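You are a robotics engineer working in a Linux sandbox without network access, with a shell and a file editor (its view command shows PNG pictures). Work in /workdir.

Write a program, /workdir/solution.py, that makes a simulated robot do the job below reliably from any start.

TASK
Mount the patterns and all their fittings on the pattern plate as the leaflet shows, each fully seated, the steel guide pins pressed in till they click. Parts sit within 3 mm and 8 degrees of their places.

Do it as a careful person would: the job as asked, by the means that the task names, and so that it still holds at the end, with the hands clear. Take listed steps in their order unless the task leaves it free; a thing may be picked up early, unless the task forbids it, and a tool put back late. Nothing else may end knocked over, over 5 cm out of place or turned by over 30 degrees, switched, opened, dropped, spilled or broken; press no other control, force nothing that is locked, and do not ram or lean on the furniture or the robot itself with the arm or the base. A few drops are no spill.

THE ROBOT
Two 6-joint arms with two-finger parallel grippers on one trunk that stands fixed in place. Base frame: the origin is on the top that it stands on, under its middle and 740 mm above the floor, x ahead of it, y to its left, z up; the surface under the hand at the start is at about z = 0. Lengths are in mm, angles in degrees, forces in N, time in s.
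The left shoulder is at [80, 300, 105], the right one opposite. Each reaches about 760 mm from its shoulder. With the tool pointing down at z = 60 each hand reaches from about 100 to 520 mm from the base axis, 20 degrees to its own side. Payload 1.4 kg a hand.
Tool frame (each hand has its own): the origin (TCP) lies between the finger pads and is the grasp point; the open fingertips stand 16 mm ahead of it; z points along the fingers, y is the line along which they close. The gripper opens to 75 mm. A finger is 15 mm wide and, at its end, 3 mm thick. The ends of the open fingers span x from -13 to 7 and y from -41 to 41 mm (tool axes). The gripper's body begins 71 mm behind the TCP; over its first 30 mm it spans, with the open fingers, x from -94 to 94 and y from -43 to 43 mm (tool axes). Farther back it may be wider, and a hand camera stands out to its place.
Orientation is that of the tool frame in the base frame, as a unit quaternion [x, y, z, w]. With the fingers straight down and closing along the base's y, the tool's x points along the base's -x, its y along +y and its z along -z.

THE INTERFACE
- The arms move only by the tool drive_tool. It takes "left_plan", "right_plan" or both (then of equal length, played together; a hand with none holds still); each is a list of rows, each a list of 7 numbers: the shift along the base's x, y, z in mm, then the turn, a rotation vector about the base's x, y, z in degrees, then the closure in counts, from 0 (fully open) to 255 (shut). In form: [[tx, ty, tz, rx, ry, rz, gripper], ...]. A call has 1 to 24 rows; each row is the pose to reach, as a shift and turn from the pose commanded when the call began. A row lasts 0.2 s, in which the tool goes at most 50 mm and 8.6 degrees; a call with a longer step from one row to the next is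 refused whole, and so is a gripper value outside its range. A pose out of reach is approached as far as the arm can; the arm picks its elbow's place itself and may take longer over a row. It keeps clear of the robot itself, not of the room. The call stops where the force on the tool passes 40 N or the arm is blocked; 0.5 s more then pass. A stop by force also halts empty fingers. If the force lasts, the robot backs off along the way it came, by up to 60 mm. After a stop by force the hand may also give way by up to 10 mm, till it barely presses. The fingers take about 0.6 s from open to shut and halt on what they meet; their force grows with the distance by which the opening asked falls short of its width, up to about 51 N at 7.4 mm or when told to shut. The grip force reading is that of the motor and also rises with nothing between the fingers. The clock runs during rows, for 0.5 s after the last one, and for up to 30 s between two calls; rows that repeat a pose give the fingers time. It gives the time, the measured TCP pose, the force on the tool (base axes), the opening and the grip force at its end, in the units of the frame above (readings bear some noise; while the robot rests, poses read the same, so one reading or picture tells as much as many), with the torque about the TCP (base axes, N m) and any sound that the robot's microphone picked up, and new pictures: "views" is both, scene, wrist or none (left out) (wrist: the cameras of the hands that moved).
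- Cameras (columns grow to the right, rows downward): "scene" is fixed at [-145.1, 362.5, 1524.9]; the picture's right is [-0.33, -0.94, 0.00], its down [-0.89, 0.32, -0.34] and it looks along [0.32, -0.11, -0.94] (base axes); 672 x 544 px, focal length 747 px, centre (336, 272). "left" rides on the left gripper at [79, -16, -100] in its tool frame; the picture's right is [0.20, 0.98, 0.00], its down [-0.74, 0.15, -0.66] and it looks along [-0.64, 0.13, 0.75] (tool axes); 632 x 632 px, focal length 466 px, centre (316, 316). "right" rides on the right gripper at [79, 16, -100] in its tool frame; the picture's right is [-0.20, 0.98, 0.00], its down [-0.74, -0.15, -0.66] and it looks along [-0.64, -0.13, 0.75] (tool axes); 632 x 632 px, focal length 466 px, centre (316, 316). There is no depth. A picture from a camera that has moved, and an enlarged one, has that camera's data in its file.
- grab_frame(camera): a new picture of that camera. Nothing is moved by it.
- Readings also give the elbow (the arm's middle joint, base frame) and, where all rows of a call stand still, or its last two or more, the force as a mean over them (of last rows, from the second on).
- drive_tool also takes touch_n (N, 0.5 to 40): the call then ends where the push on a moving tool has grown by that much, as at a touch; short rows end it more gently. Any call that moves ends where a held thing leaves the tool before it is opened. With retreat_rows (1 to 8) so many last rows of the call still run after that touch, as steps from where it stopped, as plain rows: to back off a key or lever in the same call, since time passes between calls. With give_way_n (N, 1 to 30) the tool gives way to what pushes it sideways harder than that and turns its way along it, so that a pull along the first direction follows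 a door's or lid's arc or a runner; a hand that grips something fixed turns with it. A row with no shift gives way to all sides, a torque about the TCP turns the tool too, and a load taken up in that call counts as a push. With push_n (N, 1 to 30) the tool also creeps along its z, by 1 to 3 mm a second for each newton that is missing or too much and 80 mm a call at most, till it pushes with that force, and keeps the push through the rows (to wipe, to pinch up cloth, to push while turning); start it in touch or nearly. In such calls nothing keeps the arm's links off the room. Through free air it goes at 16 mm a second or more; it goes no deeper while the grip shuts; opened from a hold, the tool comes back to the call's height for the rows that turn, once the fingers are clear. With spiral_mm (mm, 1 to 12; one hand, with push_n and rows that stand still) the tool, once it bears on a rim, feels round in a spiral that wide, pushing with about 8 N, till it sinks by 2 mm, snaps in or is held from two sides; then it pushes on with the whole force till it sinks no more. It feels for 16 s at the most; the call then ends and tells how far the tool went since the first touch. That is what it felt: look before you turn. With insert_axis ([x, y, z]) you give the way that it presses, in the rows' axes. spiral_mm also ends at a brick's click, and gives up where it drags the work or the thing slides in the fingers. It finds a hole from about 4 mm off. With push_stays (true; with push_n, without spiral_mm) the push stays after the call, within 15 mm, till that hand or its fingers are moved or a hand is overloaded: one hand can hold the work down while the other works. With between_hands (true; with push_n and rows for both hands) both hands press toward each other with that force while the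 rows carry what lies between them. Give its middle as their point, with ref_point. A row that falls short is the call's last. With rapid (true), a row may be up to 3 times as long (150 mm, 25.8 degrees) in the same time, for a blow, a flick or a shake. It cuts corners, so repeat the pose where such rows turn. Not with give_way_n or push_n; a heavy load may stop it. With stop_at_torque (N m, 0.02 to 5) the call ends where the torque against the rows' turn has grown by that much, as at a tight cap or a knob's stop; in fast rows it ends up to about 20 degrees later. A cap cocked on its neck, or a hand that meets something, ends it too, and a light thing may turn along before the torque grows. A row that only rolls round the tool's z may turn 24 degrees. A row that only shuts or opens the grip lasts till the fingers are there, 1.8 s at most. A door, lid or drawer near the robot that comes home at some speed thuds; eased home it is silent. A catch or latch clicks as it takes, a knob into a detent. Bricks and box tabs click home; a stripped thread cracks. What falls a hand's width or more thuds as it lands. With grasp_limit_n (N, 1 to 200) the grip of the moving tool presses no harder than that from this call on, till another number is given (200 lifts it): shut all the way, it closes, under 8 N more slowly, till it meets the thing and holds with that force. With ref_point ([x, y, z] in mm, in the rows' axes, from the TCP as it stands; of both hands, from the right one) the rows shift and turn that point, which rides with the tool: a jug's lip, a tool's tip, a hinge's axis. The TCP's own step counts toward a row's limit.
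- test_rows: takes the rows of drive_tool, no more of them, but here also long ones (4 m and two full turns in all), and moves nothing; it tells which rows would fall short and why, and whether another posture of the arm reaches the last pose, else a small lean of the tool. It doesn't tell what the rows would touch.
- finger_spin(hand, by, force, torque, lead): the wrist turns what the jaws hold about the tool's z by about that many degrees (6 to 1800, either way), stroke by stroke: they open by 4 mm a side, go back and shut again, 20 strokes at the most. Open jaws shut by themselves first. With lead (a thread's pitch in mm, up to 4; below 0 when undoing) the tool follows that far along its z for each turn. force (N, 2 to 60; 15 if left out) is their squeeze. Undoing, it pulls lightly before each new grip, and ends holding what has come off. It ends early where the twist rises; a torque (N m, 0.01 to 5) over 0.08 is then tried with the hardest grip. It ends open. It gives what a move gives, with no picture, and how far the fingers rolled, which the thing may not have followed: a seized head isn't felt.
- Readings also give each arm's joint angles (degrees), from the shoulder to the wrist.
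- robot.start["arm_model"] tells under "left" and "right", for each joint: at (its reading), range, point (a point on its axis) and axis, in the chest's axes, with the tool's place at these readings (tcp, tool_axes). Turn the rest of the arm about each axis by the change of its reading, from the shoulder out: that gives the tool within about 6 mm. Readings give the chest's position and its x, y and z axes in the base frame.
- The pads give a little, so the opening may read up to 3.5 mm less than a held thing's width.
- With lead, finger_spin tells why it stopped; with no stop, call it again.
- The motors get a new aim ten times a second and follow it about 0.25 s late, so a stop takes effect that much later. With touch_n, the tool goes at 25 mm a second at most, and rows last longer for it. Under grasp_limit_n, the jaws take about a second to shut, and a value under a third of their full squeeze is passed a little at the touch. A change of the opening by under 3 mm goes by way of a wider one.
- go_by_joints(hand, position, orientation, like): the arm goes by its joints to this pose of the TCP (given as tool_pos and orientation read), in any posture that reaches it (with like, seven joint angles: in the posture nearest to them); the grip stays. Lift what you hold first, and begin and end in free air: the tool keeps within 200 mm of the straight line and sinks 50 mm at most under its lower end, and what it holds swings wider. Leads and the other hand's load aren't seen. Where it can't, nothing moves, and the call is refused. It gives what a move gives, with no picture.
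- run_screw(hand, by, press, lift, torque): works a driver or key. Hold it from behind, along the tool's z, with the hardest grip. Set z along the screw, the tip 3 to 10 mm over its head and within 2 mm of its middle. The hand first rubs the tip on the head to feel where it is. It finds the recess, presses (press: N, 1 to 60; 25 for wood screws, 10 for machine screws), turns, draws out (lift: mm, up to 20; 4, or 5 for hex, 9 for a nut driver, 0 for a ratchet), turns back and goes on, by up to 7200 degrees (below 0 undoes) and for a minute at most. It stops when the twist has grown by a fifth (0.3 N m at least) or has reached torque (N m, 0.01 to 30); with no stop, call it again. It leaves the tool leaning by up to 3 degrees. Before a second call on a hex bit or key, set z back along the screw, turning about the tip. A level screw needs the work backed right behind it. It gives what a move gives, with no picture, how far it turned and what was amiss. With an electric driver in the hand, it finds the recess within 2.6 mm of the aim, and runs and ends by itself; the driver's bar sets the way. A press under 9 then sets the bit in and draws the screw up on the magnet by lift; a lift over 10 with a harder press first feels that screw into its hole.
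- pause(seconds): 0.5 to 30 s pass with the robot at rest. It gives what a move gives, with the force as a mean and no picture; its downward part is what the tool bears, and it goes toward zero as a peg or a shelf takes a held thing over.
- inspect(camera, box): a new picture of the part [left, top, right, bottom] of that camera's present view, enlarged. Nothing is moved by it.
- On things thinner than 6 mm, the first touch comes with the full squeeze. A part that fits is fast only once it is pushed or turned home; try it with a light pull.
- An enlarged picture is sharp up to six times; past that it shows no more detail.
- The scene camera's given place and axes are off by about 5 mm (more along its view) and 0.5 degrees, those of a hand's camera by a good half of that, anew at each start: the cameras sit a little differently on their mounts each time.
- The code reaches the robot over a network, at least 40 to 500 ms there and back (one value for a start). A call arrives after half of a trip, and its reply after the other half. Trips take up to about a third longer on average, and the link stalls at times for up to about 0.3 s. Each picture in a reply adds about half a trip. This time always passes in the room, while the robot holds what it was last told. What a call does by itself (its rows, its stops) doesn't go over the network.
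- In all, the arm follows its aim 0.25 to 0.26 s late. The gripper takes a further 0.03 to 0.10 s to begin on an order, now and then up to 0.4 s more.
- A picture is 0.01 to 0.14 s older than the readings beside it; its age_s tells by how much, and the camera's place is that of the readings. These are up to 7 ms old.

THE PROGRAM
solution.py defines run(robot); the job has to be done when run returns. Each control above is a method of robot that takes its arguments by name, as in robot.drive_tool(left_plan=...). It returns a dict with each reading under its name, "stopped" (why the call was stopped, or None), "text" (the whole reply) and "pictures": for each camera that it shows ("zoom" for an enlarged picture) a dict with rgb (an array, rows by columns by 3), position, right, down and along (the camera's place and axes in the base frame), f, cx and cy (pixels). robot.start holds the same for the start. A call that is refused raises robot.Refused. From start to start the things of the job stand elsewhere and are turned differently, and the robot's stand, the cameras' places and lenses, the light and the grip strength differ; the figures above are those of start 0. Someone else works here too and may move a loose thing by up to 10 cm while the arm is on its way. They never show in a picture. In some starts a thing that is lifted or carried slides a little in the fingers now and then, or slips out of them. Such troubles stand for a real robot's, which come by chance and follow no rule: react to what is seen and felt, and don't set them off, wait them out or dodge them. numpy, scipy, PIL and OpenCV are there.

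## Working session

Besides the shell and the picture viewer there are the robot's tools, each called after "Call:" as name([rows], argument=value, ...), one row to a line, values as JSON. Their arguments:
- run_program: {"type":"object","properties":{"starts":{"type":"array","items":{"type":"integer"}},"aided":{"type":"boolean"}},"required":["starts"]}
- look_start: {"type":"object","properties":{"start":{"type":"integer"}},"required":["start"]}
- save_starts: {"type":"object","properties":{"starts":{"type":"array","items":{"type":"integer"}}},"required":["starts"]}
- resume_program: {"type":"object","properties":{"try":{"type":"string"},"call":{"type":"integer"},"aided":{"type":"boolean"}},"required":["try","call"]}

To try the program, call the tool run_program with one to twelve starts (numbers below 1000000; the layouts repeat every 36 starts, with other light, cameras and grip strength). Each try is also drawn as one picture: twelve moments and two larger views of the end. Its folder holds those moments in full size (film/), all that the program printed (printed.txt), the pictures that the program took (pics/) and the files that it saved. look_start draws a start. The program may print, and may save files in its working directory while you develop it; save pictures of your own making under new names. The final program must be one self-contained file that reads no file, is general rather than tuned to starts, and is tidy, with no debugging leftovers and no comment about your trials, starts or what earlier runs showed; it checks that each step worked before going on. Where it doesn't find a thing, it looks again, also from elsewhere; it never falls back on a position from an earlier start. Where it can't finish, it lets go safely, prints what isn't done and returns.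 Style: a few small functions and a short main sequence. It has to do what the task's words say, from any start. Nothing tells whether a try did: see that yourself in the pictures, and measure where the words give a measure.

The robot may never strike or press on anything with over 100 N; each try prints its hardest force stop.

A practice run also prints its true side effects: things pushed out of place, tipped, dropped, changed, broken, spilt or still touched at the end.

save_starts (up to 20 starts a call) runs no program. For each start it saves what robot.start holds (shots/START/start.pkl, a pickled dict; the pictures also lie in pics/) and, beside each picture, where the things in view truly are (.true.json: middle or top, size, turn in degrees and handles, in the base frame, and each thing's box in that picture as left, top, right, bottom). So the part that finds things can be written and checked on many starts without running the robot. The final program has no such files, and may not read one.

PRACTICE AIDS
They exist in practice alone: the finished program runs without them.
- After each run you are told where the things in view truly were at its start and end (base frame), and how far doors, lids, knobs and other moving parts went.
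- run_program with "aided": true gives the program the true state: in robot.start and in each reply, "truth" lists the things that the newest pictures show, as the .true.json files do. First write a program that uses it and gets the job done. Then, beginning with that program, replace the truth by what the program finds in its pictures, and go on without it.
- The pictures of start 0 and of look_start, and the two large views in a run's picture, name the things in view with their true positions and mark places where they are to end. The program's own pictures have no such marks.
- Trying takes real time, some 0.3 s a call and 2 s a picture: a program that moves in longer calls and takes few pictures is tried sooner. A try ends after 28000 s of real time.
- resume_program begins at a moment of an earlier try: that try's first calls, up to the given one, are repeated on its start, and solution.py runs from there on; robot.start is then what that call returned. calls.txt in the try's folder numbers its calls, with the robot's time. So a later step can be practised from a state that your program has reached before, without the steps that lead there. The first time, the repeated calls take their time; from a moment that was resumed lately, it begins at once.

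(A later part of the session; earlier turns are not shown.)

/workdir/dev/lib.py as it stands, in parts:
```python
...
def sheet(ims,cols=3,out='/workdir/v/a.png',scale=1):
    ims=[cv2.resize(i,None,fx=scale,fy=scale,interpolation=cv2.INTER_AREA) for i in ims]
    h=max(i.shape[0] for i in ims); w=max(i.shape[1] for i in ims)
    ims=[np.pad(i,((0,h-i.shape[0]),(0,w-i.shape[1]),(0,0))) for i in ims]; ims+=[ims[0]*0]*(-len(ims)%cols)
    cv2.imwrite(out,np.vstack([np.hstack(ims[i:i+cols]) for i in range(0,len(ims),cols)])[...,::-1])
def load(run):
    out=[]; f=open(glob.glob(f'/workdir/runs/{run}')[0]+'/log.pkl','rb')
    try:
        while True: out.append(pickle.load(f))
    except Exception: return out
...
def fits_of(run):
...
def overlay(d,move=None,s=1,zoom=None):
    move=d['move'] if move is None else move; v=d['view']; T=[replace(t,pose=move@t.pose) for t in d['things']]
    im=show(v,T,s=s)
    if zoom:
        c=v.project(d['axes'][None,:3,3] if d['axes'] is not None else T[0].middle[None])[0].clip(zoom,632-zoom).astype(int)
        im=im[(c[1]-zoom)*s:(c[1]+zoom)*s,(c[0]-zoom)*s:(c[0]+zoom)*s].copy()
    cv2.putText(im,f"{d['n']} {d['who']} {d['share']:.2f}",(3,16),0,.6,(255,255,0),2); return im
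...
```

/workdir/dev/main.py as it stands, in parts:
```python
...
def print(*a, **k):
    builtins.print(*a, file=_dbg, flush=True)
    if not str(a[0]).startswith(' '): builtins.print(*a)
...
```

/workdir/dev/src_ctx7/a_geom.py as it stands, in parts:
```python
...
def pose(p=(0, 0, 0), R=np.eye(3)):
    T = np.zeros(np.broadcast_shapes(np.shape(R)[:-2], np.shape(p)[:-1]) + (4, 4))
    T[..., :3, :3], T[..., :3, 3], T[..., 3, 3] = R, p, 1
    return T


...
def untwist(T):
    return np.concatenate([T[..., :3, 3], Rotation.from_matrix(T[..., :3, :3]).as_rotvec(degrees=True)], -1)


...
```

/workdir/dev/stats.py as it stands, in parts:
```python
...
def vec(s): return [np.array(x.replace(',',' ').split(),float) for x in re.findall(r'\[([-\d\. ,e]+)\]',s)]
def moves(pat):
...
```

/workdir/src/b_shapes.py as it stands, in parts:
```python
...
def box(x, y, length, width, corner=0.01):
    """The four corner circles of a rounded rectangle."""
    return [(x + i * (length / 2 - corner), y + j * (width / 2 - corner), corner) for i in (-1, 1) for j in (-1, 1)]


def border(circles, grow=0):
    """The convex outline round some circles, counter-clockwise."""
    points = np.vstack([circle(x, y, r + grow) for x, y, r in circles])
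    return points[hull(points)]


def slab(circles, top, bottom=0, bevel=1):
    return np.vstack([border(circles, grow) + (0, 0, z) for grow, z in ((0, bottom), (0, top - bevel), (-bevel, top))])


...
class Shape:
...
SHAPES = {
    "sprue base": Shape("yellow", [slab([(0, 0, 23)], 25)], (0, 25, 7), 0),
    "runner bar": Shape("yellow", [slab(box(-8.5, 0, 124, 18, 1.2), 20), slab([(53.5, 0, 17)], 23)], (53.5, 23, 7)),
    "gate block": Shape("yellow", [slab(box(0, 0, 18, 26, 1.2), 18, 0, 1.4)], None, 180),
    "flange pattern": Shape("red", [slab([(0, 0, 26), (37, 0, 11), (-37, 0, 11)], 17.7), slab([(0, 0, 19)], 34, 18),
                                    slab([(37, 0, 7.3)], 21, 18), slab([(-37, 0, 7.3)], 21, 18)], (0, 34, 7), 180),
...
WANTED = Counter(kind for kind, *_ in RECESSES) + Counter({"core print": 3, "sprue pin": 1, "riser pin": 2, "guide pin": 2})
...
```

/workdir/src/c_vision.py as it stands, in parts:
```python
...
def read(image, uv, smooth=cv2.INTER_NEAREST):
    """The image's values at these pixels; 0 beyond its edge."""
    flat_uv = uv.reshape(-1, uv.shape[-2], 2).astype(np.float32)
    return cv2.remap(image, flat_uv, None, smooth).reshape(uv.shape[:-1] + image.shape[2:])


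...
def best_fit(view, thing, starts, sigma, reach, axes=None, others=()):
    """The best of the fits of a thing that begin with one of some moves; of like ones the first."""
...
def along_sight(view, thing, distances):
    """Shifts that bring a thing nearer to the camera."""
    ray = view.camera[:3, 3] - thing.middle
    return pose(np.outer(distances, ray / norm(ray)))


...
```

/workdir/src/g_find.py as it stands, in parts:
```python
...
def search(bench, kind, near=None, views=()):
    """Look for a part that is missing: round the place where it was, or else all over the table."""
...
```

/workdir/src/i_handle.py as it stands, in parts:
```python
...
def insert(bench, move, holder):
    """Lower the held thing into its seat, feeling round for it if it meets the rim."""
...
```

```bash
cd /workdir; cat dev/tap.py dev/main.py dev/run1.py dev/ed.py dev/lib.py dev/stats.py dev/why.py; cat dev/d.sh
```

```text
class Tap:
    """dev only: logs calls and replies"""
    def __init__(s, robot):
        s.r = robot; s.start = robot.start; s.Refused = robot.Refused; s.n = 0; s.last = robot.start
        s.f = open('log.pkl', 'wb'); s.dump('start', {}, robot.start)
    def dump(s, name, kw, r):
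        import pickle
        r = dict(r); r['pictures'] = {k: {**p, 'rgb': cv2.imencode('.png', p['rgb'])[1]} for k, p in (r.get('pictures') or {}).items()}
        pickle.dump((s.n, name, kw, r), s.f); s.f.flush()
    def __getattr__(s, name):
        def call(**kw):
            s.n += 1
            r = getattr(s.r, name)(**kw); s.dump(name, kw, r)
            if r.get('stopped'): print('   [stopped]', s.n, r['stopped'])
            return r
        return call

RESUME = None
def snapshot(b, k):
    import pickle
    r = b.robot; b.robot = None
    for a in b.arms: a.robot = None; a.reply = {x: y for x, y in a.reply.items() if x != 'pictures'}
    import io
    class P(pickle.Pickler):
        def reducer_override(s, o):
            return NotImplemented
        def persistent_id(s, o):
            return o.__name__ if isinstance(o, type) and o.__name__ in ('Bench', 'Arm', 'Thing', 'Sighting') else None
    import copyreg
    def plain(o): return dict(o.__dict__)
    T = list(dict.fromkeys(b.things + b.mounted))
    d = dict(k=k, arms=[{x: y for x, y in a.__dict__.items() if x not in ('lens', 'held', 'robot')} for a in b.arms], things=[plain(t) for t in T],
             mounted=[T.index(t) for t in b.mounted], table=b.table, leaflet=plain(b.leaflet), lens=[{**a.lens, 'rgb': a.lens['rgb'].shape} for a in b.arms])
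    pickle.dump(d, open(f'snap_{r.n}.pkl', 'wb'))
    b.robot = r
    for a in b.arms: a.robot = r
def restore(robot, d):
    b = Bench.__new__(Bench); b.robot = robot; b.arms = []
    for x, lens in zip(d['arms'], d['lens']):
        a = Arm.__new__(Arm); a.__dict__.update(x); a.robot = robot; a.held = None; a.taken = np.eye(4); a.proof = 0; a.shunned = []; a.low[2] = 24; a.high[3] = 87; a.lens = {**lens, 'rgb': np.zeros(lens['rgb'], np.uint8)}; b.arms.append(a)
    b.things = [Thing(**t) for t in d['things']]; b.mounted = [b.things[i] for i in d['mounted']]; b.plate = b.mounted[0]
    b.table, b.leaflet, b.unseen, b.sightings = d['table'], Thing(**d['leaflet']), [], []
    b.last_seen = {}
    return b
def begin(robot):
    import pickle, base64, time
    np.set_printoptions(precision=1, suppress=True, linewidth=200)
    robot = Tap(robot)
    if RESUME:
        d = pickle.loads(base64.b64decode(RESUME[1])); robot.n = RESUME[0]
        return restore(robot, d), d['k']
    b = Bench(robot); survey(b); print('survey', robot.n, round(time.process_time()), b.missing(), [(t.kind, round(float(t.score), 2)) for t in b.loose() if t.score < .7])
    return b, 0
import builtins
_dbg = open('dbg.txt', 'w')
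def print(*a, **k):
    builtins.print(*a, file=_dbg, flush=True)
    if not str(a[0]).startswith(' '): builtins.print(*a)
_fit, _fits = fit, open('fits.pkl', 'wb')
def fit(view, things, sigma, reach, axes=None, others=()):
    import pickle, sys
    found = _fit(view, things, sigma, reach, axes, others)
    who = sys._getframe(1).f_code.co_name
    if who == 'best_fit': return found
    if hasattr(view, 'arm') and who not in ('sight_plate', '<listcomp>', 'confirm'):
        T = list(dict.fromkeys(list(things) + list(others)))
        pickle.dump(dict(n=view.arm.robot.n, who=who, camera=view.camera, open=cv2.imencode('.png', view.open)[1], all=[(t.kind, t.pose, t.floor) for t in T],
                         things=[T.index(t) for t in things], others=[T.index(t) for t in others], sigma=sigma, reach=reach, axes=axes, move=found.move, share=found.share), _fits); _fits.flush()
    return found
_best = best_fit
def best_fit(view, thing, starts, sigma, reach, axes=None, others=()):
    import pickle, sys
    found = _best(view, thing, starts, sigma, reach, axes, others)
    if hasattr(view, 'arm'):
        T = list(dict.fromkeys([thing] + list(others)))
        pickle.dump(dict(n=view.arm.robot.n, who=sys._getframe(1).f_code.co_name, camera=view.camera, open=cv2.imencode('.png', view.open)[1], all=[(t.kind, t.pose, t.floor) for t in T],
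                         things=[0], others=[T.index(t) for t in others], sigma=sigma, reach=reach, axes=axes, move=found.move, share=found.share), _fits); _fits.flush()
    return found
def run(robot):
    b, k0 = begin(robot)
    for again in range(2):
        for k, (kind, holder, goal) in enumerate(seats(b)):
            if not filled(b, kind, goal):
                if not any(a.held for a in b.arms): snapshot(b, k)
                if k >= LAST: return
                fit_part(b, kind, holder, goal)
                if not filled(b, kind, goal) and STOP: return finish(b)
        finish(b)
        snapshot(b, 19)
        inspect_work(b)
        lacking = WANTED - Counter(thing.kind for thing in b.mounted)
        if not lacking: break
    finish(b)
    import time
    print("DONE", dict(lacking), "cpu", round(time.process_time()))
LAST, STOP = 19, True
def sub(f,a,b):
    f='/workdir/src/'+f; s=open(f).read(); assert s.count(a)==1,(f,a,s.count(a)); open(f,'w').write(s.replace(a,b))
def cut(f,a,b,new):
    f='/workdir/src/'+f; s=open(f).read(); i=s.index(a); j=s.index(b,i+1) if b else len(s); open(f,'w').write(s[:i]+new+s[j:])
import glob,pickle,sys,time,os,json
for f in sorted(glob.glob('/workdir/src/*.py')): exec(compile(open(f).read(),f,'exec'))
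np.set_printoptions(precision=2,suppress=True,linewidth=200)
def cam_of(p):
    U,_,V=np.linalg.svd(np.array([p['right'],p['down'],p['along']]).T); return pose(p['position'],U@V)
def show(view,things=(),gamma=.7,col=(0,255,255),s=1):
    im=(255*(view.rgb/255).clip(0,1)**gamma).astype(np.uint8); im[view.open==0]//=2
    im=cv2.resize(im,None,fx=s,fy=s,interpolation=cv2.INTER_CUBIC)
    for t in things:
        e=(plate_edges if t.kind=='plate' else part_edges)(view,t)
        for q in view.project(apply(t.pose,e.points)):
            if abs(q).max()<3000: cv2.circle(im,(int(((q[0]+.5)*s-.5)*8),int(((q[1]+.5)*s-.5)*8)),6,col,-1,cv2.LINE_AA,3)
    return im
def sheet(ims,cols=3,out='/workdir/v/a.png',scale=1):
    ims=[cv2.resize(i,None,fx=scale,fy=scale,interpolation=cv2.INTER_AREA) for i in ims]
    h=max(i.shape[0] for i in ims); w=max(i.shape[1] for i in ims)
    ims=[np.pad(i,((0,h-i.shape[0]),(0,w-i.shape[1]),(0,0))) for i in ims]; ims+=[ims[0]*0]*(-len(ims)%cols)
    cv2.imwrite(out,np.vstack([np.hstack(ims[i:i+cols]) for i in range(0,len(ims),cols)])[...,::-1])
def load(run):
    out=[]; f=open(glob.glob(f'/workdir/runs/{run}')[0]+'/log.pkl','rb')
    try:
        while True: out.append(pickle.load(f))
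    except Exception: return out
def pic(p): return {**p,'rgb':cv2.imdecode(p['rgb'],cv2.IMREAD_COLOR)} if p['rgb'].ndim<3 else p
class Fake:
    Refused=Exception
    def __init__(s,L): s.start=dict(L[0][3]); s.start['pictures']={k:pic(p) for k,p in s.start['pictures'].items()}
def views_of(L,b,errors=True):
    """yield (n, view) for hand pictures, replaying the readings"""
    for n,name,kw,rep in L[1:]:
        if 'left_tool_pos' in rep:
            for a in b.arms: a.note(rep)
        if name=='grab_frame' and kw['camera']!='scene':
            a=b.arms[kw['camera']=='right']; p=pic(rep['pictures'][kw['camera']])
            class R: grab_frame=staticmethod(lambda camera:{'pictures':{camera:p}})
            a.robot=R; v=b.look(a); v.n=n; yield v
def scene_of(L,k=-1):
    p=pic([r['pictures']['scene'] for _,_,_,r in L if 'scene' in r['pictures']][k]); return View(p,cam_of(p))
def survey_of(run):
    L=load(run); b=Bench(Fake(L)); e,P=pickle.load(open(f'/workdir/runs/{run}/cal.pkl','rb'))
    for a,x in zip(b.arms,e): a.errors=x
    b.plate=Thing('plate',P); return b,list(views_of(L,b))
def truth_of(s):
    out={}
    for f in glob.glob(f'/workdir/shots/{s}/pics/*.true.json'):
        for t in json.load(open(f))['things']: out[t['name'],tuple(t['centre'])]=t
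    return list(out.values())
def fits_of(run):
    L={n:rep for n,_,_,rep in load(run)}; f=open(glob.glob(f'/workdir/runs/{run}')[0]+'/fits.pkl','rb')
    while True:
        try: d=pickle.load(f)
        except Exception: return
        n=d['n']
        while not L[n]['pictures']: n-=1
        d['view']=View(pic(next(iter(L[n]['pictures'].values()))),d['camera']); d['view'].open=cv2.imdecode(d['open'],0)
        T=[Thing(*t) for t in d['all']]; d['things']=[T[i] for i in d['things']]; d['others']=[T[i] for i in d['others']]
        yield d
def overlay(d,move=None,s=1,zoom=None):
    move=d['move'] if move is None else move; v=d['view']; T=[replace(t,pose=move@t.pose) for t in d['things']]
    im=show(v,T,s=s)
    if zoom:
        c=v.project(d['axes'][None,:3,3] if d['axes'] is not None else T[0].middle[None])[0].clip(zoom,632-zoom).astype(int)
        im=im[(c[1]-zoom)*s:(c[1]+zoom)*s,(c[0]-zoom)*s:(c[0]+zoom)*s].copy()
    cv2.putText(im,f"{d['n']} {d['who']} {d['share']:.2f}",(3,16),0,.6,(255,255,0),2); return im
def bench_of(path):
    g=dict(globals()); src=open('/workdir/dev/main.py').read(); exec(src[src.index('def restore'):src.index('def begin')],g)
    return g['restore'](None,pickle.load(open('/workdir/runs/'+path,'rb')))
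def view_file(b,arm,path):
    p=json.load(open(path+'.json')); p['rgb']=cv2.imread(path+'.png')[...,::-1]
    class R: grab_frame=staticmethod(lambda camera:{'pictures':{camera:p}})
    arm.robot=R; return b.look(arm)
def resurvey(run,last=None):
    """bench, calibrated anew from the logged pictures, and the survey's views"""
    L=load(run); b=Bench(Fake(L))
    if last is None:
        snaps=sorted(int(f.split('_')[-1][:-4]) for f in glob.glob(f'/workdir/runs/{run}/snap_*.pkl')); last=snaps[0] if snaps else len(L)
    L=[x for x in L if x[0]<=last]
    b.plate=max((find_plate(scene_of(L,k)) for k in (0,-1)),key=lambda p:p.score); leaf=inv(b.plate.pose)@b.leaflet.pose
    for a in b.arms: b.choose_rest(a,(70,35,0))
    V=[]; cnt=Counter()
    for v in views_of(L,b):
        V.append(v); cnt[v.arm]+=1
        if cnt[v.arm]<=10:
            s=sight_plate(v,b.plate,11 if sum(x.arm is v.arm for x in b.sightings)<4 else 5)
            if s: b.sightings.append(s); adjust(b.arms,b.plate,b.sightings)
    b.leaflet.pose=b.plate.pose@leaf
    for v in V: v.camera=v.arm.camera(v.q)
    b.mounted=[b.plate]+[Thing("bush", b.plate.pose @ flat(x, y, PLATE_TOP), PLATE_TOP) for x, y in BUSHES]
    b.things=b.mounted+find_rack(b,V); return b,V
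import re,glob,sys,numpy as np,collections
np.set_printoptions(precision=1,suppress=True,linewidth=200)
def vec(s): return [np.array(x.replace(',',' ').split(),float) for x in re.findall(r'\[([-\d\. ,e]+)\]',s)]
def moves(pat):
    for f in sorted(glob.glob(f'/workdir/runs/{pat}/dbg.txt')):
        cur=None
        for l in open(f):
            m=re.match(r'  ([a-z]+ [a-z]+) \[.* up (\S+) (\w+) c(\S+) w(\S+) tilt (\S+) .* final (\w+) .* call (\d+)',l)
            if m:
                if cur: yield cur
                cur=dict(run=f.split('/')[-2],kind=m[1],up=float(m[2]),arm=m[3],cost=float(m[4]),w=float(m[5]),tilt=float(m[6]),final=m[7]=='True',call=int(m[8]),pos=vec(l)[0],pad=vec(l)[1],q=vec(l)[-1],L=collections.defaultdict(list))
            elif cur and l.split(): cur['L'][l.split()[0]].append(l.strip())
        if cur: yield cur
if __name__=='__main__':
    R=collections.defaultdict(list)
    for m in list(moves('039*'))+list(moves('032*')):
        L=m['L']
        if L['take'] and len(L['held'])>1 and m['up']>.9:
            t=vec(L['take'][0])[0]; h=vec(L['held'][1])[0]; n=int(L['held'][1].split()[-2])
            R[m['kind']].append([t[2],h[2],h[0],h[1],n,len(L['peck']),np.hypot(*t[:2])])
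    for k,r in R.items():
        r=np.array(r); print(f'{k:16}',len(r),'take z',r[:,0].mean().round(1),r[:,0].std().round(1),'held z',r[:,1].mean().round(1),r[:,1].std().round(1),'slope',np.polyfit(r[:,0],r[:,1],1).round(2),'z had we kept the level',(r[:,1]-r[:,0]).std().round(1),'held x',r[:,2].mean().round(1),r[:,2].std().round(1),'pecks',np.bincount(r[:,5].astype(int)))
exec(open('/workdir/dev/lib.py').read())
def why(b,t,T=None,arms=None):
    T=t.pose if T is None else T
    G=grasps(t.kind)
    for arm in arms or b.arms:
        room=b.room(arm,t); tools=T@G.tools
        ok=(abs(tools[:,Z,Y])<.55)&(tools[:,Z,Z]<-.5); out=[('all',len(ok)),('dir',ok.sum())]
        q0=arm.joints(tools,-90); out.append(('ik',(ok&~np.isnan(q0[:,0])).sum()))
        lee=np.nan_to_num(arm.leeway(q0),nan=-99); k=np.argsort(-np.where(ok,lee.min(1),-99))[:3]
        for h in (0,15,hover_height(replace(t,pose=T))):
            q=arm.joints(arm.above(tools,h),3); ok&=~np.isnan(q[:,0]); out.append((f'h{h}',ok.sum()))
        q=arm.joints(tools,3); pre=ok.copy()
        for name,pick in (('tips',0),('rest',1)):
            for o in set(G.openings):
                m=ok&(G.openings==o)
                if m.any(): ok[m]=room.clear(apply(arm.tool(q[m]),gripper_probes(o)[pick]),2+2*pick,1 if pick==0 else None)
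            out.append((name,ok.sum()))
        if ok.any(): ok[ok]=room.clear(np.concatenate(arm.solids(q[ok])[-4:],-2),4)
        out.append(('arm',ok.sum())); out.append(('fold',(ok&(fold(q)<SAFE_FOLD)).sum()))
        print(arm.name,' '.join(f'{a}={n}' for a,n in out))
        if lee.min(1)[k[0]]>-20:
            for i in k: print('   best leeway',q0[i].round(),lee[i].round(),'pad',apply(G.holds[i],[PAD])[0].round(),'lean',np.degrees(np.arccos(-tools[i,Z,Z])).round(),G.askew[i])
        for i in np.flatnonzero(pre)[:0]: print(q[i].round())
#!/bin/bash
# d.sh [run]  short debug log
r=${1:-$(ls -d /workdir/runs/* | tail -1)}; [ -d $r ] || r=/workdir/runs/$r
grep -v 'settle\|    held\|    plate' $r/dbg.txt | cut -c1-175
```

```bash
cd /workdir; cat > /tmp/pk.py <<'E'
import sys; sys.path.insert(0,'dev')
from stats import *
R=collections.defaultdict(list)
for m in [m for p in ('03*',) for m in moves(p)]:
    L=m['L']
    if not L['peck']: continue
    rows=[]
    for l in L['peck']:
        v=vec(l); g=v[-2]
        rows.append((g[2],np.hypot(g[3],g[4])))
    R[m['kind']].append((m['run'],rows,[c.split(']')[-1].split()[0] for c in L['check']]))
for k,r in R.items():
    last=np.array([x[1][-1] for x in r]); rej=np.array([y for x in r for y in x[1][:-1]]).reshape(-1,2)
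    print(k,len(r),'pecks',np.bincount([len(x[1]) for x in r]))
    print('   last z',np.sort(last[:,0]).round(1)[[0,len(r)//4,len(r)//2,3*len(r)//4,-3,-2,-1]],'tilt',np.sort(last[:,1]).round(1)[[len(r)//2,-3,-2,-1]])
    if len(rej): print('   rejected (z,tilt)',[tuple(x) for x in rej[np.argsort(rej[:,0])].round(1).tolist()[:14]])
    print('   z>1.8:',[(x[0][4:],np.round(x[1][-1],1).tolist(),x[2]) for x in r if x[1][-1][0]>1.8 and k!='guide pin'])
E
python3 /tmp/pk.py
```

```text
runner bar 37 pecks [ 0 21  7  4  0  0  0  1  0  1  3]
   last z [-2.3  0.4  0.8  1.5  3.3  4.8  6.2] tilt [0.4 1.  1.2 1.2]
   rejected (z,tilt) [(3.4, 0.1), (3.4, 0.8), (3.4, 0.7), (3.7, 0.8), (3.7, 1.1), (3.8, 1.2), (3.8, 0.2), (3.8, 1.2), (3.8, 0.3), (3.9, 0.3), (4.0, 0.9), (4.0, 2.0), (4.0, 1.8), (4.2, 0.9)]
   z>1.8: [('start1', [2.7, 0.4], ['0.2']), ('start4', [2.6, 0.8], ['2.1']), ('start20', [2.9, 0.8], ['1.9']), ('start3', [3.3, 0.6], []), ('start10', [2.4, 1.2], ['2.7', '9.7', '7.6', '3.2']), ('start10', [2.0, 0.2], ['1.2']), ('start14', [6.2, 1.0], []), ('start21', [4.8, 1.2], [])]
sprue base 15 pecks [ 0 12  1  2]
   last z [-1.3  0.3  0.5  1.3  1.8  2.   2. ] tilt [0.2 0.4 0.5 0.7]
   rejected (z,tilt) [(5.4, 0.6), (5.6, 0.9), (6.2, 0.5), (6.3, 0.9), (6.5, 0.6)]
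   z>1.8: [('start3', [2.0, 0.3], ['0.0']), ('start21', [2.0, 0.4], ['1.2'])]
flange pattern 18 pecks [ 0 16  1  1]
   last z [-1.8 -0.7 -0.   0.7  1.1  2.5  3.1] tilt [0.3 0.4 0.4 0.5]
   rejected (z,tilt) [(4.8, 0.2), (5.6, 0.8), (5.9, 0.6)]
   z>1.8: [('start10', [2.5, 0.1], ['3.3', '4.8', '5.4', '5.1']), ('start22', [3.1, 0.5], ['5.7', '0.8'])]
wheel pattern 13 pecks [ 0 10  2  1]
   last z [-1.1 -0.   0.1  0.8  1.   1.   3.2] tilt [0.2 0.4 0.5 0.7]
   rejected (z,tilt) [(3.7, 0.1), (3.7, 0.4), (4.2, 0.5), (5.6, 0.7)]
   z>1.8: [('start4', [3.2, 0.7], ['-2.3'])]
bearing pattern 14 pecks [ 0 10  3  1]
   last z [-0.7 -0.2  0.6  0.7  0.8  0.8  2.5] tilt [0.2 0.3 0.3 0.4]
   rejected (z,tilt) [(4.8, 1.1), (5.4, 0.9), (6.2, 0.8), (17.3, 2.0), (17.4, 2.4)]
   z>1.8: [('start20', [2.5, 0.3], ['1.2'])]
lever pattern 13 pecks [ 0 13]
   last z [-0.6 -0.3  0.2  0.5  0.6  1.2  3.1] tilt [0.3 0.3 0.3 1. ]
   z>1.8: [('start20', [3.1, 1.0], ['7.1', '7.1', '8.1', '3.7'])]
gate block 50 pecks [ 0 35  7  3  0  2  0  0  0  0  3]
   last z [-2.9 -1.7 -0.9  0.7 13.1 14.8 16.6] tilt [0.2 2.1 2.6 3. ]
   rejected (z,tilt) [(3.2, 1.3), (3.5, 1.8), (3.9, 1.3), (4.0, 1.0), (4.0, 0.8), (4.1, 0.9), (4.1, 0.5), (4.3, 0.9), (4.5, 1.4), (5.0, 1.4), (5.0, 0.8), (5.9, 0.4), (10.8, 0.7), (10.9, 0.9)]
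   z>1.8: [('start5', [11.5, 1.3], []), ('start14', [13.1, 3.0], []), ('start14', [2.1, 0.6], ['0.1']), ('start15', [16.6, 2.1], []), ('start9', [14.8, 2.6], [])]
core print 36 pecks [ 0 33  2  0  0  0  0  0  0  0  1]
   last z [-2.5 -1.2 -0.6  0.1  1.3  2.7  6.6] tilt [0.3 0.7 0.8 0.9]
   rejected (z,tilt) [(6.3, 1.0), (6.5, 0.8), (6.6, 0.9), (6.6, 0.6), (6.7, 0.5), (6.7, 0.6), (6.7, 0.9), (7.0, 0.6), (7.1, 0.8), (7.4, 0.9), (8.9, 0.8)]
   z>1.8: [('start10', [2.7, 0.4], ['-0.6', '-0.0', '-0.0', '-0.0']), ('start16', [6.6, 0.9], [])]
sprue pin 12 pecks [ 0 11  1]
   last z [-1.7 -0.9 -0.6 -0.1 -0.1  0.2  0.6] tilt [0.1 0.4 0.4 0.5]
   rejected (z,tilt) [(9.1, 0.5)]
   z>1.8: []
riser pin 22 pecks [ 0 22]
   last z [-1.1 -0.4  0.   0.1  0.4  0.4  0.9] tilt [0.2 0.3 0.4 0.5]
   z>1.8: []
guide pin 23 pecks [ 0 21  1  1]
   last z [1.8 3.8 5.3 5.9 6.6 6.7 7.2] tilt [0.6 0.7 1.  1.1]
   rejected (z,tilt) [(7.6, 0.9), (8.6, 0.9), (10.6, 1.3)]
   z>1.8: []
```

```bash
cd /workdir; cat > /tmp/pk2.py <<'E'
import sys; sys.path.insert(0,'dev')
from stats import *
for m in moves('03*'):
    L=m['L']
    if m['kind'] in ('gate block',) and len(L['peck'])>=3:
        print(m['run'],m['kind'],m['call'],m['arm'],'w',m['w'],'tilt',m['tilt'],'up',m['up'],m['pad'],L['take'][0][:70])
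        print('   held',[ (vec(h)[0].tolist(),h.split()[-2:]) for h in L['held'][:3]], L['slid?'][:1])
        print('   ',[ (re.search(r'\(.*?\)',l)[0],l.split()[2],vec(l)[-2][:3].tolist()) for l in L['peck']])
E
python3 /tmp/pk2.py; python3 - <<'E'
import json,glob
for t in json.load(open(glob.glob('/workdir/shots/0/pics/*scene.true.json')[0]))['things']:
    if 'gate' in t['name'] or 'runner' in t['name'] or 'bearing' in t['name']: print({k:v for k,v in t.items() if k!='box'})
E
```

```text
032_start5 gate block 418 right w 18.0 tilt 20.0 up 1.0 [ 0.  2. 14.] take [ 0.1  0.2 -2.3  0.   0.1  0.1] 0.91 [0.8 6.1 0.  0.  0.  0.6]
   held [([-1.1, -0.7, 0.9, 0.3, -3.7, -0.2], ['39', '0']), ([0.1, -0.0, -0.9, 0.1, -1.1, -0.2], ['9', '0']), ([-0.3, -0.1, -0.2, 0.3, -1.0, -0.2], ['9', '0'])] []
    [('(0, 0)', '20', [0.3, 0.1, 11.2]), ('(1.2, 0)', '20', [0.2, -0.2, 11.6]), ('(-1.2, 0)', '20', [0.3, 0.7, 11.3]), ('(0, 0)', '20', [-0.1, 0.1, 11.2]), ('(2.5, 0)', '20', [-0.5, 0.1, 10.8]), ('(-2.5, 0)', '20', [0.7, 0.8, 11.3]), ('(0, 1.2)', '20', [2.4, 1.5, 11.3]), ('(0, -1.2)', '20', [-0.1, 0.3, 11.7]), ('(3.8, 0)', '20', [0.0, -0.1, 10.9]), ('(-3.8, 0)', '20', [2.1, 1.1, 11.5])]
032_start5 gate block 575 left w 18.0 tilt 20.0 up 1.0 [ 0.  0. 14.] take [-0.1 -0.1 -1.7  0.   0.   0. ] 0.97 [ 3.5 -5.7  0.  -0.   0.   0
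   held [([0.4, -0.4, -2.5, 0.2, 2.3, 0.6], ['42', '0']), ([-0.5, -0.5, -0.9, 0.2, 0.4, 0.5], ['43', '0']), ([-1.1, 0.2, -0.1, -0.1, -0.1, 0.3], ['39', '2'])] []
    [('(0, 0)', '28', [1.2, -1.9, 16.8]), ('(1.2, 0)', '28', [1.0, -0.3, 5.9]), ('(-1.2, 0)', '28', [2.8, 0.3, 1.7])]
039_start14 gate block 569 left w 18.0 tilt 10.0 up 1.0 [ 0.  0. 15.] take [-0.  -0.  -0.4 -0.1 -0.   0. ] 0.98 [ 4.5 -2.6  0.   0.   0.  -0
   held [([-0.8, 0.2, 0.4, 0.1, 1.4, 0.2], ['42', '0']), ([-0.1, 0.3, -0.2, 0.3, 1.0, 0.1], ['10', '0']), ([-0.2, 0.1, 0.4, -0.3, 0.2, -0.2], ['5', '4'])] []
    [('(0, 0)', '20', [9.7, -1.6, 16.2]), ('(1.2, 0)', '20', [7.4, -1.2, 14.7]), ('(-1.2, 0)', '20', [9.2, -1.2, 13.1])]
039_start15 gate block 502 left w 18.0 tilt 30.0 up 1.0 [-0. -2. 19.] take [-0.3  0.1  1.2 -0.1  0.1  0. ] 0.99 [2.9 2.  0.  0.  0.  1. ]
   held [([-1.1, 0.6, -0.6, 0.2, -0.5, 0.1], ['45', '0']), ([-1.3, 0.6, -0.4, 0.2, -0.1, -0.1], ['44', '0']), ([-1.2, 0.3, -0.1, -0.5, -0.7, 0.3], ['44', '0'])] []
    [('(0, 0)', '20', [2.1, -0.0, 4.1]), ('(1.2, 0)', '20', [1.6, -1.2, 4.3]), ('(-1.2, 0)', '20', [2.5, 0.1, -0.9])]
039_start15 gate block 590 right w 18.0 tilt 45.0 up 1.0 [-0. -2. 15.] take [-1.1 -0.8  1.4  0.1  0.1 -0.7] 0.97 [-5.5  0.3  0.   0.   0.   2
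   held [([1.0, -1.3, -0.1, -0.2, 0.4, -0.5], ['43', '0']), ([-0.5, -1.7, 2.2, -0.3, 0.9, -0.2], ['43', '0']), ([0.5, -1.3, -0.2, 0.0, -0.6, -0.1], ['40', '2'])] []
    [('(0, 0)', '25', [3.4, 2.6, 15.5]), ('(1.2, 0)', '25', [2.2, 4.1, 16.2]), ('(-1.2, 0)', '25', [3.4, 2.4, 15.5]), ('(0, 0)', '25', [4.0, 1.1, 15.5]), ('(2.5, 0)', '25', [2.2, 2.4, 15.6]), ('(-2.5, 0)', '25', [3.4, 1.9, 16.4]), ('(0, 1.2)', '25', [2.8, 2.5, 15.9]), ('(0, -1.2)', '25', [2.9, 2.8, 16.0]), ('(3.8, 0)', '25', [3.5, 1.3, 15.8]), ('(-3.8, 0)', '25', [3.5, 2.6, 16.6])]
039_start20 gate block 699 right w 18.0 tilt 20.0 up 1.0 [ 0.  0. 14.] take [ 0.1 -0.1 -0.5 -0.   0.   0.1] 0.85 [ 0.5 -0.8  0.   0.   0.   0
   held [([-0.5, -0.5, -0.0, 0.0, 0.1, 0.0], ['44', '0']), ([-0.5, -0.4, -0.3, -0.1, 1.1, -0.1], ['44', '0']), ([-2.2, -1.0, 2.8, 0.4, -0.0, 0.1], ['43', '1'])] []
    [('(0, 0)', '25', [0.5, 0.4, 14.9]), ('(1.2, 0)', '25', [0.7, 1.0, 16.5]), ('(-1.2, 0)', '25', [1.0, 1.5, 16.7]), ('(0, 0)', '25', [1.0, 0.4, 17.5]), ('(2.5, 0)', '25', [0.0, -0.8, 0.2])]
039_start9 gate block 499 left w 18.0 tilt 45.0 up 1.0 [ 0.  2. 15.] take [-4.1 -4.  -3.7 -0.1 -0.  -0.6] 0.98 [-1.9 -1.1  0.   0.   0.   1
   held [([-0.8, 1.0, -0.9, 0.2, 1.9, 0.3], ['40', '1']), ([-1.1, 0.0, -0.6, 0.0, 0.8, 0.2], ['35', '5']), ([1.2, 0.1, -3.9, 0.6, 2.4, 0.5], ['42', '0'])] []
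    [('(0, 0)', '25', [3.7, -2.5, 4.5]), ('(1.2, 0)', '25', [2.8, -1.8, 5.0]), ('(-1.2, 0)', '25', [4.7, -1.5, 3.9]), ('(0, 0)', '25', [3.7, -1.4, 4.0]), ('(2.5, 0)', '25', [4.9, -1.1, 3.2]), ('(-2.5, 0)', '25', [6.0, -3.9, 16.6]), ('(0, 1.2)', '25', [6.2, -1.0, 3.5]), ('(0, -1.2)', '25', [7.1, -4.4, 17.1]), ('(3.8, 0)', '25', [0.3, -1.5, 4.0]), ('(-3.8, 0)', '25', [6.5, -3.1, 14.8])]
039_start9 gate block 591 left w 18.0 tilt 20.0 up 1.0 [ 0.  0. 14.] take [ 0.7 -2.  -2.6 -0.   0.3  0.3] 0.98 [-1.   2.2  0.   0.   0.   0
   held [([-0.2, 0.0, 0.2, -0.2, 0.6, -0.3], ['44', '1']), ([0.1, -0.0, 0.4, -0.3, -2.2, 0.0], ['43', '1']), ([0.6, 0.2, -0.5, 0.1, -1.3, -0.4], ['44', '0'])] []
    [('(0, 0)', '25', [1.2, -1.3, 15.3]), ('(1.2, 0)', '25', [0.9, -1.6, 14.8]), ('(-1.2, 0)', '25', [0.8, -1.9, 15.3]), ('(0, 0)', '25', [1.1, -2.5, 15.4]), ('(2.5, 0)', '25', [0.0, 0.9, -0.8])]
{'name': 'bearing pattern', 'centre': [381.0, 383.0, 25.0], 'size': [92.0, 36.0, 50.0], 'yaw': 74.0, 'tilt': 0, 'foot_top_z': [0.0, 50.0]}
{'name': 'runner bar', 'centre': [224.0, 547.0, 12.0], 'size': [141.0, 34.0, 23.0], 'yaw': 110.0, 'tilt': 0, 'foot_top_z': [0.0, 23.0]}
{'name': 'runner bar', 'centre': [496.0, 494.0, 12.0], 'size': [141.0, 34.0, 23.0], 'yaw': -180.0, 'tilt': 0, 'foot_top_z': [0.0, 23.0]}
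{'name': 'gate block', 'centre': [289.0, -127.0, 9.0], 'size': [18.0, 26.0, 18.0], 'yaw': -97.0, 'tilt': 0, 'foot_top_z': [0.0, 18.0]}
{'name': 'gate block', 'centre': [131.0, 3.0, 9.0], 'size': [18.0, 26.0, 18.0], 'yaw': -137.0, 'tilt': 0, 'foot_top_z': [0.0, 18.0]}
{'name': 'gate block', 'centre': [601.0, -269.0, 9.0], 'size': [18.0, 26.0, 18.0], 'yaw': -162.0, 'tilt': 0, 'foot_top_z': [0.0, 18.0]}
{'name': 'gate block', 'centre': [187.0, 21.0, 9.0], 'size': [18.0, 26.0, 18.0], 'yaw': 173.0, 'tilt': 0, 'foot_top_z': [0.0, 18.0]}
```

```bash
cd /workdir; cat dev/fits.py; grep -n "call 590" -A45 runs/039_start15/dbg.txt | grep -v "settle" | cut -c1-200; grep -n "call 499" -A22 runs/039_start9/dbg.txt | cut -c1-200
```

```text
exec(open('/workdir/dev/lib.py').read())
# fits.py RUN "[calls]" [scale] [zoom]
ns=eval(sys.argv[2]); sc=float(sys.argv[3]) if len(sys.argv)>3 else .75; zoom=int(sys.argv[4]) if len(sys.argv)>4 else None
ims=[overlay(d,s=2 if sc>1 else 1,zoom=zoom) for d in fits_of(sys.argv[1]) if d['n'] in ns]
sc=sc/2 if sc>1 else sc
sheet(ims,max(1,min(len(ims),int(1500//(ims[0].shape[1]*sc)))),scale=sc)
291:  gate block [ 648. -114.    9.] up 1.0 right c17.0 w18.0 tilt 45 pad [-0. -2. 15.] final True [367. 138.] call 590 q [ 13.  55.  56.  26. -25. -22.]
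292-    take [-1.1 -0.8  1.4  0.1  0.1 -0.7] 0.97 [-5.5  0.3  0.   0.   0.   2. ]
295-    grip 17.1 18.0 [ 0.3 -0.1 -1.1  0.1  0.1  0.1] [-1.2, -0.7, 0.3]
296-    held [ 1.  -1.3 -0.1 -0.2  0.4 -0.5] 43 0
297-    held [-0.5 -1.7  2.2 -0.3  0.9 -0.2] 43 0
298-    plate [-1.2  0.5  1.   0.1 -0.3 -0.1] 0.69 180 [0.2 0.1 0.1 0.  0.  0. ]
300-    held [ 0.5 -1.3 -0.2  0.  -0.6 -0.1] 40 2
301-    plate [-1.4 -0.   0.9  0.  -0.2 -0.1] 0.88 156 [0.1 0.1 0.1 0.1 0.  0. ]
303-   peck 610 25 (0, 0) [ 0.4 -0.  27.5] [ 4.   2.2 16.5] [ 3.4  2.6 15.5  1.2 -1.8  0. ] [0.1, 0.7, 5.6]
305-    held [ 0.6 -1.  -0.2 -0.2 -0.4 -0.5] 39 2
306-    plate [-1.5 -0.3  1.1  0.  -0.2 -0.1] 0.85 164 [0.1 0.1 0.1 0.1 0.  0. ]
309-   peck 617 25 (1.2, 0) [ 1.1  1.  28. ] [ 3.8  2.8 16.4] [ 2.2  4.1 16.2  1.3 -1.6  0.1] [1.0, 1.3, 4.4]
311-    held [ 0.4 -1.1  0.1  0.4 -0.7 -0.5] 39 2
312-    plate [-1.7  0.1  1.   0.  -0.2 -0.1] 0.91 181 [0.1 0.1 0.1 0.1 0.  0. ]
314-   peck 623 25 (-1.2, 0) [ 0.4  0.2 27.7] [ 3.5  2.  16.2] [ 3.4  2.4 15.5  1.1 -1.8 -0.1] [-0.5, -0.4, 4.6]
316-    held [ 0.6 -0.9 -0.1 -0.1  0.2 -0.3] 39 2
317-    plate [-1.3 -0.1  1.1  0.  -0.2 -0.1] 0.83 145 [0.1 0.1 0.1 0.1 0.  0. ]
320-   peck 630 25 (0, 0) [-1.8 -0.2 24.2] [ 3.6  0.3 16.8] [ 4.   1.1 15.5  1.  -1.9 -0.2] [-0.6, -1.8, 3.8]
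322-    held [ 0.5 -0.9  0.  -0.  -0.4 -0.4] 40 2
323-    plate [-1.8  0.4  1.   0.  -0.2 -0. ] 0.81 142 [0.1 0.1 0.1 0.1 0.  0. ]
326-   peck 637 25 (2.5, 0) [ 0.5  0.2 27.5] [ 3.   1.7 16.4] [ 2.2  2.4 15.6  1.3 -1.6 -0.4] [-0.2, -0.3, 5.2]
328-    held [ 2.4  0.  -2.9 -1.   1.5 -0.6] 42 0
329-    plate [-0.9 -0.5  1.   0.  -0.2 -0.1] 0.9 179 [0.1 0.1 0.1 0.1 0.  0. ]
332-   peck 644 25 (-2.5, 0) [-0.8 -0.2 25.4] [ 3.4  0.9 17.4] [ 3.4  1.9 16.4  1.2 -2.   0.1] [-0.5, 0.3, 5.9]
334-    held [ 0.5 -1.  -0.1 -0.1 -0.2  0.1] 40 1
335-    plate [-0.4 -0.4  0.5 -0.  -0.4 -0.2] 0.83 115 [0.1 0.  0.1 0.1 0.  0. ]
209:  gate block [100. -15.   9.] up 1.0 left c8.2 w18.0 tilt 45 pad [ 0.  2. 15.] final True [364.  45.] call 499 q [-67.   6. 126.  33.  44.  72.]
210-    take [-4.1 -4.  -3.7 -0.1 -0.  -0.6] 0.98 [-1.9 -1.1  0.   0.   0.   1. ]
211-      settle [ 0.5  0.3  0.4 -0.1 -0.  -0.1]
212-      settle [-0.1  0.1 -0.2  0.   0.  -0. ]
213-    grip 16.8 18.0 [ 0.2 -0.   0.2  0.1 -0.   0. ] [1.3, 1.0, 0.6]
214-    held [-0.8  1.  -0.9  0.2  1.9  0.3] 40 1
215-    held [-1.1  0.  -0.6  0.   0.8  0.2] 35 5
216-    plate [ 0.6 -0.9  0.5 -0.1 -0.2  0.4] 0.86 188 [0.2 0.1 0.1 0.1 0.1 0.1]
217-      settle [ 0.5 -0.9  0.6 -0.2 -0.2 -0.2]
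218-    held [ 1.2  0.1 -3.9  0.6  2.4  0.5] 42 0
219-    plate [-0.9 -0.9  0.1  0.4 -0.1  0.1] 0.77 132 [0.1 0.1 0.1 0.1 0.1 0. ]
220-      settle [ 0.3 -0.3  0.2  0.   0.1  0.1]
221-   peck 521 25 (0, 0) [-0.3  0.3 27.3] [ 3.7 -4.1 10.8] [ 3.7 -2.5  4.5 -0.8 -1.2  0.4] [0.1, -0.2, 2.5]
222-      settle [ 0.2  0.3  0.4  0.2 -0.2 -0. ]
223-    held [ 1.3  0.1 -4.   0.6  2.4  0.5] 42 0
224-    plate [-0.6 -0.8 -0.2  0.3 -0.1  0.1] 0.8 119 [0.1 0.1 0.1 0.1 0.1 0. ]
225-      settle [-0.1 -0.7  0.6 -0.2  0.  -0.2]
226-   peck 527 25 (1.2, 0) [ 0.1  0.7 26.9] [ 3.5 -1.7  7.8] [ 2.8 -1.8  5.  -0.7 -1.2  0.2] [0.4, 0.7, 1.9]
227-      settle [-0.2 -0.3  0.1 -0.  -0.1 -0.1]
228-    held [ 1.3  0.  -4.1  0.5  2.6  0.4] 42 0
229-    plate [-1.2 -0.9 -0.   0.5 -0.   0.1] 0.79 118 [0.1 0.1 0.1 0.1 0.1 0. ]
230-      settle [-0.2  0.7 -0.6  0.2  0.1  0. ]
231-      settle [ 0.2  0.7 -0.4 -0.1  0.2  0.2]
```

```bash
cd /workdir; cat > /tmp/g1.py <<'E'
exec(open('/workdir/dev/lib.py').read())
ims=[]
for run,lo,hi in (('039_start15',604,610),('039_start9',515,521)):
    D=[d for d in fits_of(run) if lo<=d['n']<=hi]
    print([(d['n'],d['who']) for d in D])
    n=D[-1]['n']
    for d in D:
        if d['n']==n and d['who'] in('sight_held','sight_assembly'):
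            if d['who']=='sight_held': ax=d['axes']
            d['axes']=ax
            ims.append(overlay(d,s=3,zoom=120))
sheet(ims,2)
E
python3 /tmp/g1.py
```

```text
[(604, 'sight_held'), (604, 'sight_assembly'), (607, 'sight_held'), (607, 'sight_assembly')]
[(515, 'sight_held'), (515, 'sight_assembly'), (518, 'sight_held'), (518, 'sight_assembly')]
```

View /workdir/v/a.png

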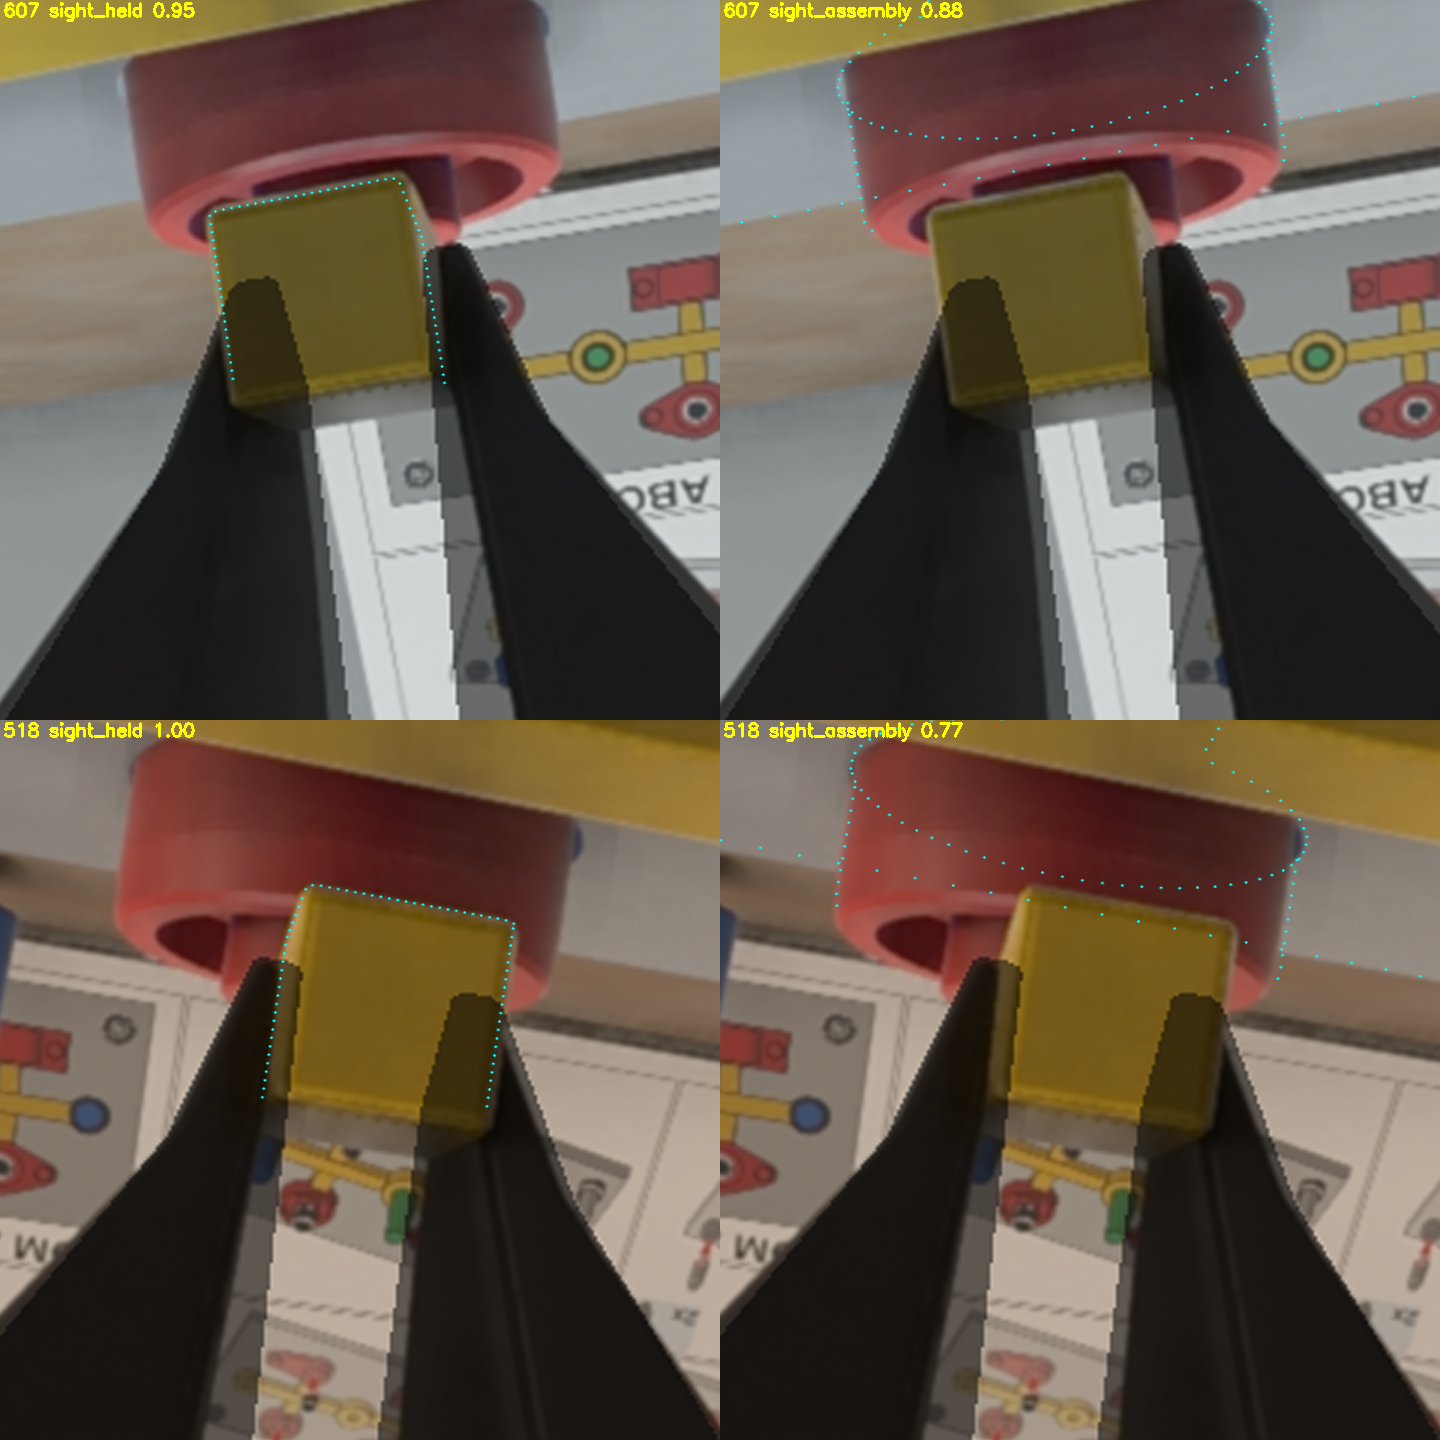

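```bash
cd /workdir; cat > /tmp/pk3.py <<'E'
import sys; sys.path.insert(0,'dev')
from stats import *
R=collections.defaultdict(list)
for m in list(moves('03*'))+list(moves('02[5-9]*')):
    L=m['L']
    if not L['peck']: continue
    g='gate' if m['kind']=='gate block' else 'runner' if m['kind']=='runner bar' else 'pin' if m['kind'][-3:] in('pin','int') else 'pattern'
    R[g,int(np.digitize(m['tilt'],[-15,5,15,25,35]))].append(len(L['peck']))
for k in sorted(R): print(k[0],['<-15','-10,0','10','20','30','40+'][k[1]],sorted(R[k]))
E
python3 /tmp/pk3.py
```

```text
gate -10,0 [1, 1, 1, 1, 1, 1, 1, 1, 1, 1, 1, 2, 2]
gate 10 [1, 1, 1, 1, 1, 1, 1, 1, 1, 1, 1, 2, 2, 2, 2, 3]
gate 20 [1, 1, 1, 1, 1, 1, 1, 1, 1, 1, 3, 5, 5, 10]
gate 30 [1, 3]
gate 40+ [1, 1, 2, 10, 10]
pattern <-15 [1, 1]
pattern -10,0 [1, 1, 1, 1, 1, 1, 1, 1, 1, 1, 1, 1, 1, 1, 1, 1, 1, 1, 1, 1, 1, 1, 1, 1, 1, 2, 2, 2]
pattern 10 [1, 1, 1, 1, 1, 1, 1, 1, 1, 1, 1, 1, 1, 2, 3, 3]
pattern 20 [1, 1, 1, 1, 1, 1, 2, 2, 2, 3, 3]
pattern 30 [1, 1, 1, 1, 1, 1, 1, 1, 3]
pattern 40+ [1, 1, 1, 1, 1, 1, 1]
pin <-15 [1, 1, 1, 1, 1, 1, 1, 1, 1, 2]
pin -10,0 [1, 1, 1, 1, 1, 1, 1, 1, 1, 1, 1, 1, 1, 1, 1, 1, 1, 2, 2, 10]
pin 10 [1, 1, 1, 1, 1, 1, 1, 1, 1, 1, 1, 1, 1, 1, 1, 1, 1, 1, 3]
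pin 20 [1, 1, 1, 1, 1, 1, 1, 1, 1, 1, 1, 1, 1, 1, 1, 1, 1, 1, 2]
pin 30 [1, 1, 1, 1, 1, 1, 1, 1, 1, 1]
pin 40+ [1, 1, 1, 1, 1, 1, 1, 1, 1, 1, 1, 1, 1, 1, 1]
runner <-15 [1, 2, 7]
runner -10,0 [1, 1, 1, 1, 1, 1, 1, 1, 1, 1, 1, 1, 1, 1, 2, 2, 2, 2, 3, 3, 3, 9, 10, 10]
runner 10 [1, 1, 1]
runner 20 [1]
runner 30 [1, 1, 2, 2, 3]
runner 40+ [10]
```

```bash
cd /workdir; cp -r src dev/src_ctx9; cat > /tmp/g2.py <<'E'
exec(open('/workdir/dev/lib.py').read())
D=[d for r in ('039_start9','039_start15','039_start10','039_start21','039_start23','039_start16') for d in fits_of(r) if d['who']=='approach' and d['things'][0].pose[Z,Z]>.95]
def run(kinds):
    R={}
    for d in D:
        t=d['things'][0]
        if t.kind not in kinds: continue
        f=best_fit(d['view'],t,along_sight(d['view'],t,(2,6,-1.5)),d['sigma'],12,others=d['others'])
        R.setdefault(t.kind,[]).append([untwist(inv(pose(t.middle))@f.move@pose(t.middle))[2],f.share])
    for k,r in R.items(): r=np.array(r); print(f'{k:16}',len(r),np.median(r[:,0]).round(2),r[:,0].std().round(2),r[:,1].mean().round(3))
run(WANTED)
for name,sol in (('bottom bevel',np.vstack([border(box(0,0,18,26,1.2),g)+(0,0,z) for g,z in ((-.8,0),(0,.8),(0,16.6),(-1.4,18))])),
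   ('shrunk',slab(box(0,0,17.8,25.8,1.2),17.9,0,1.4)),('corner 2',slab(box(0,0,18,26,2),18,0,1.4))):
    SHAPES['gate block']=Shape('yellow',[sol],None,180); print(name,end=' '); run(['gate block'])
E
python3 /tmp/g2.py
```

```text
runner bar       17 2.52 2.19 0.894
sprue base       7 2.51 0.62 0.998
flange pattern   7 1.05 1.16 0.947
wheel pattern    6 2.98 2.06 0.957
bearing pattern  8 3.05 1.44 0.976
lever pattern    8 3.06 1.1 0.952
gate block       46 0.17 0.91 0.938
core print       21 0.34 2.57 0.939
sprue pin        5 0.99 1.18 0.996
riser pin        11 1.35 1.43 0.996
guide pin        14 0.57 1.33 0.946
bottom bevel gate block       46 1.2 0.8 0.933
shrunk gate block       46 1.43 1.03 0.944
corner 2 gate block       46 0.75 0.91 0.929
```

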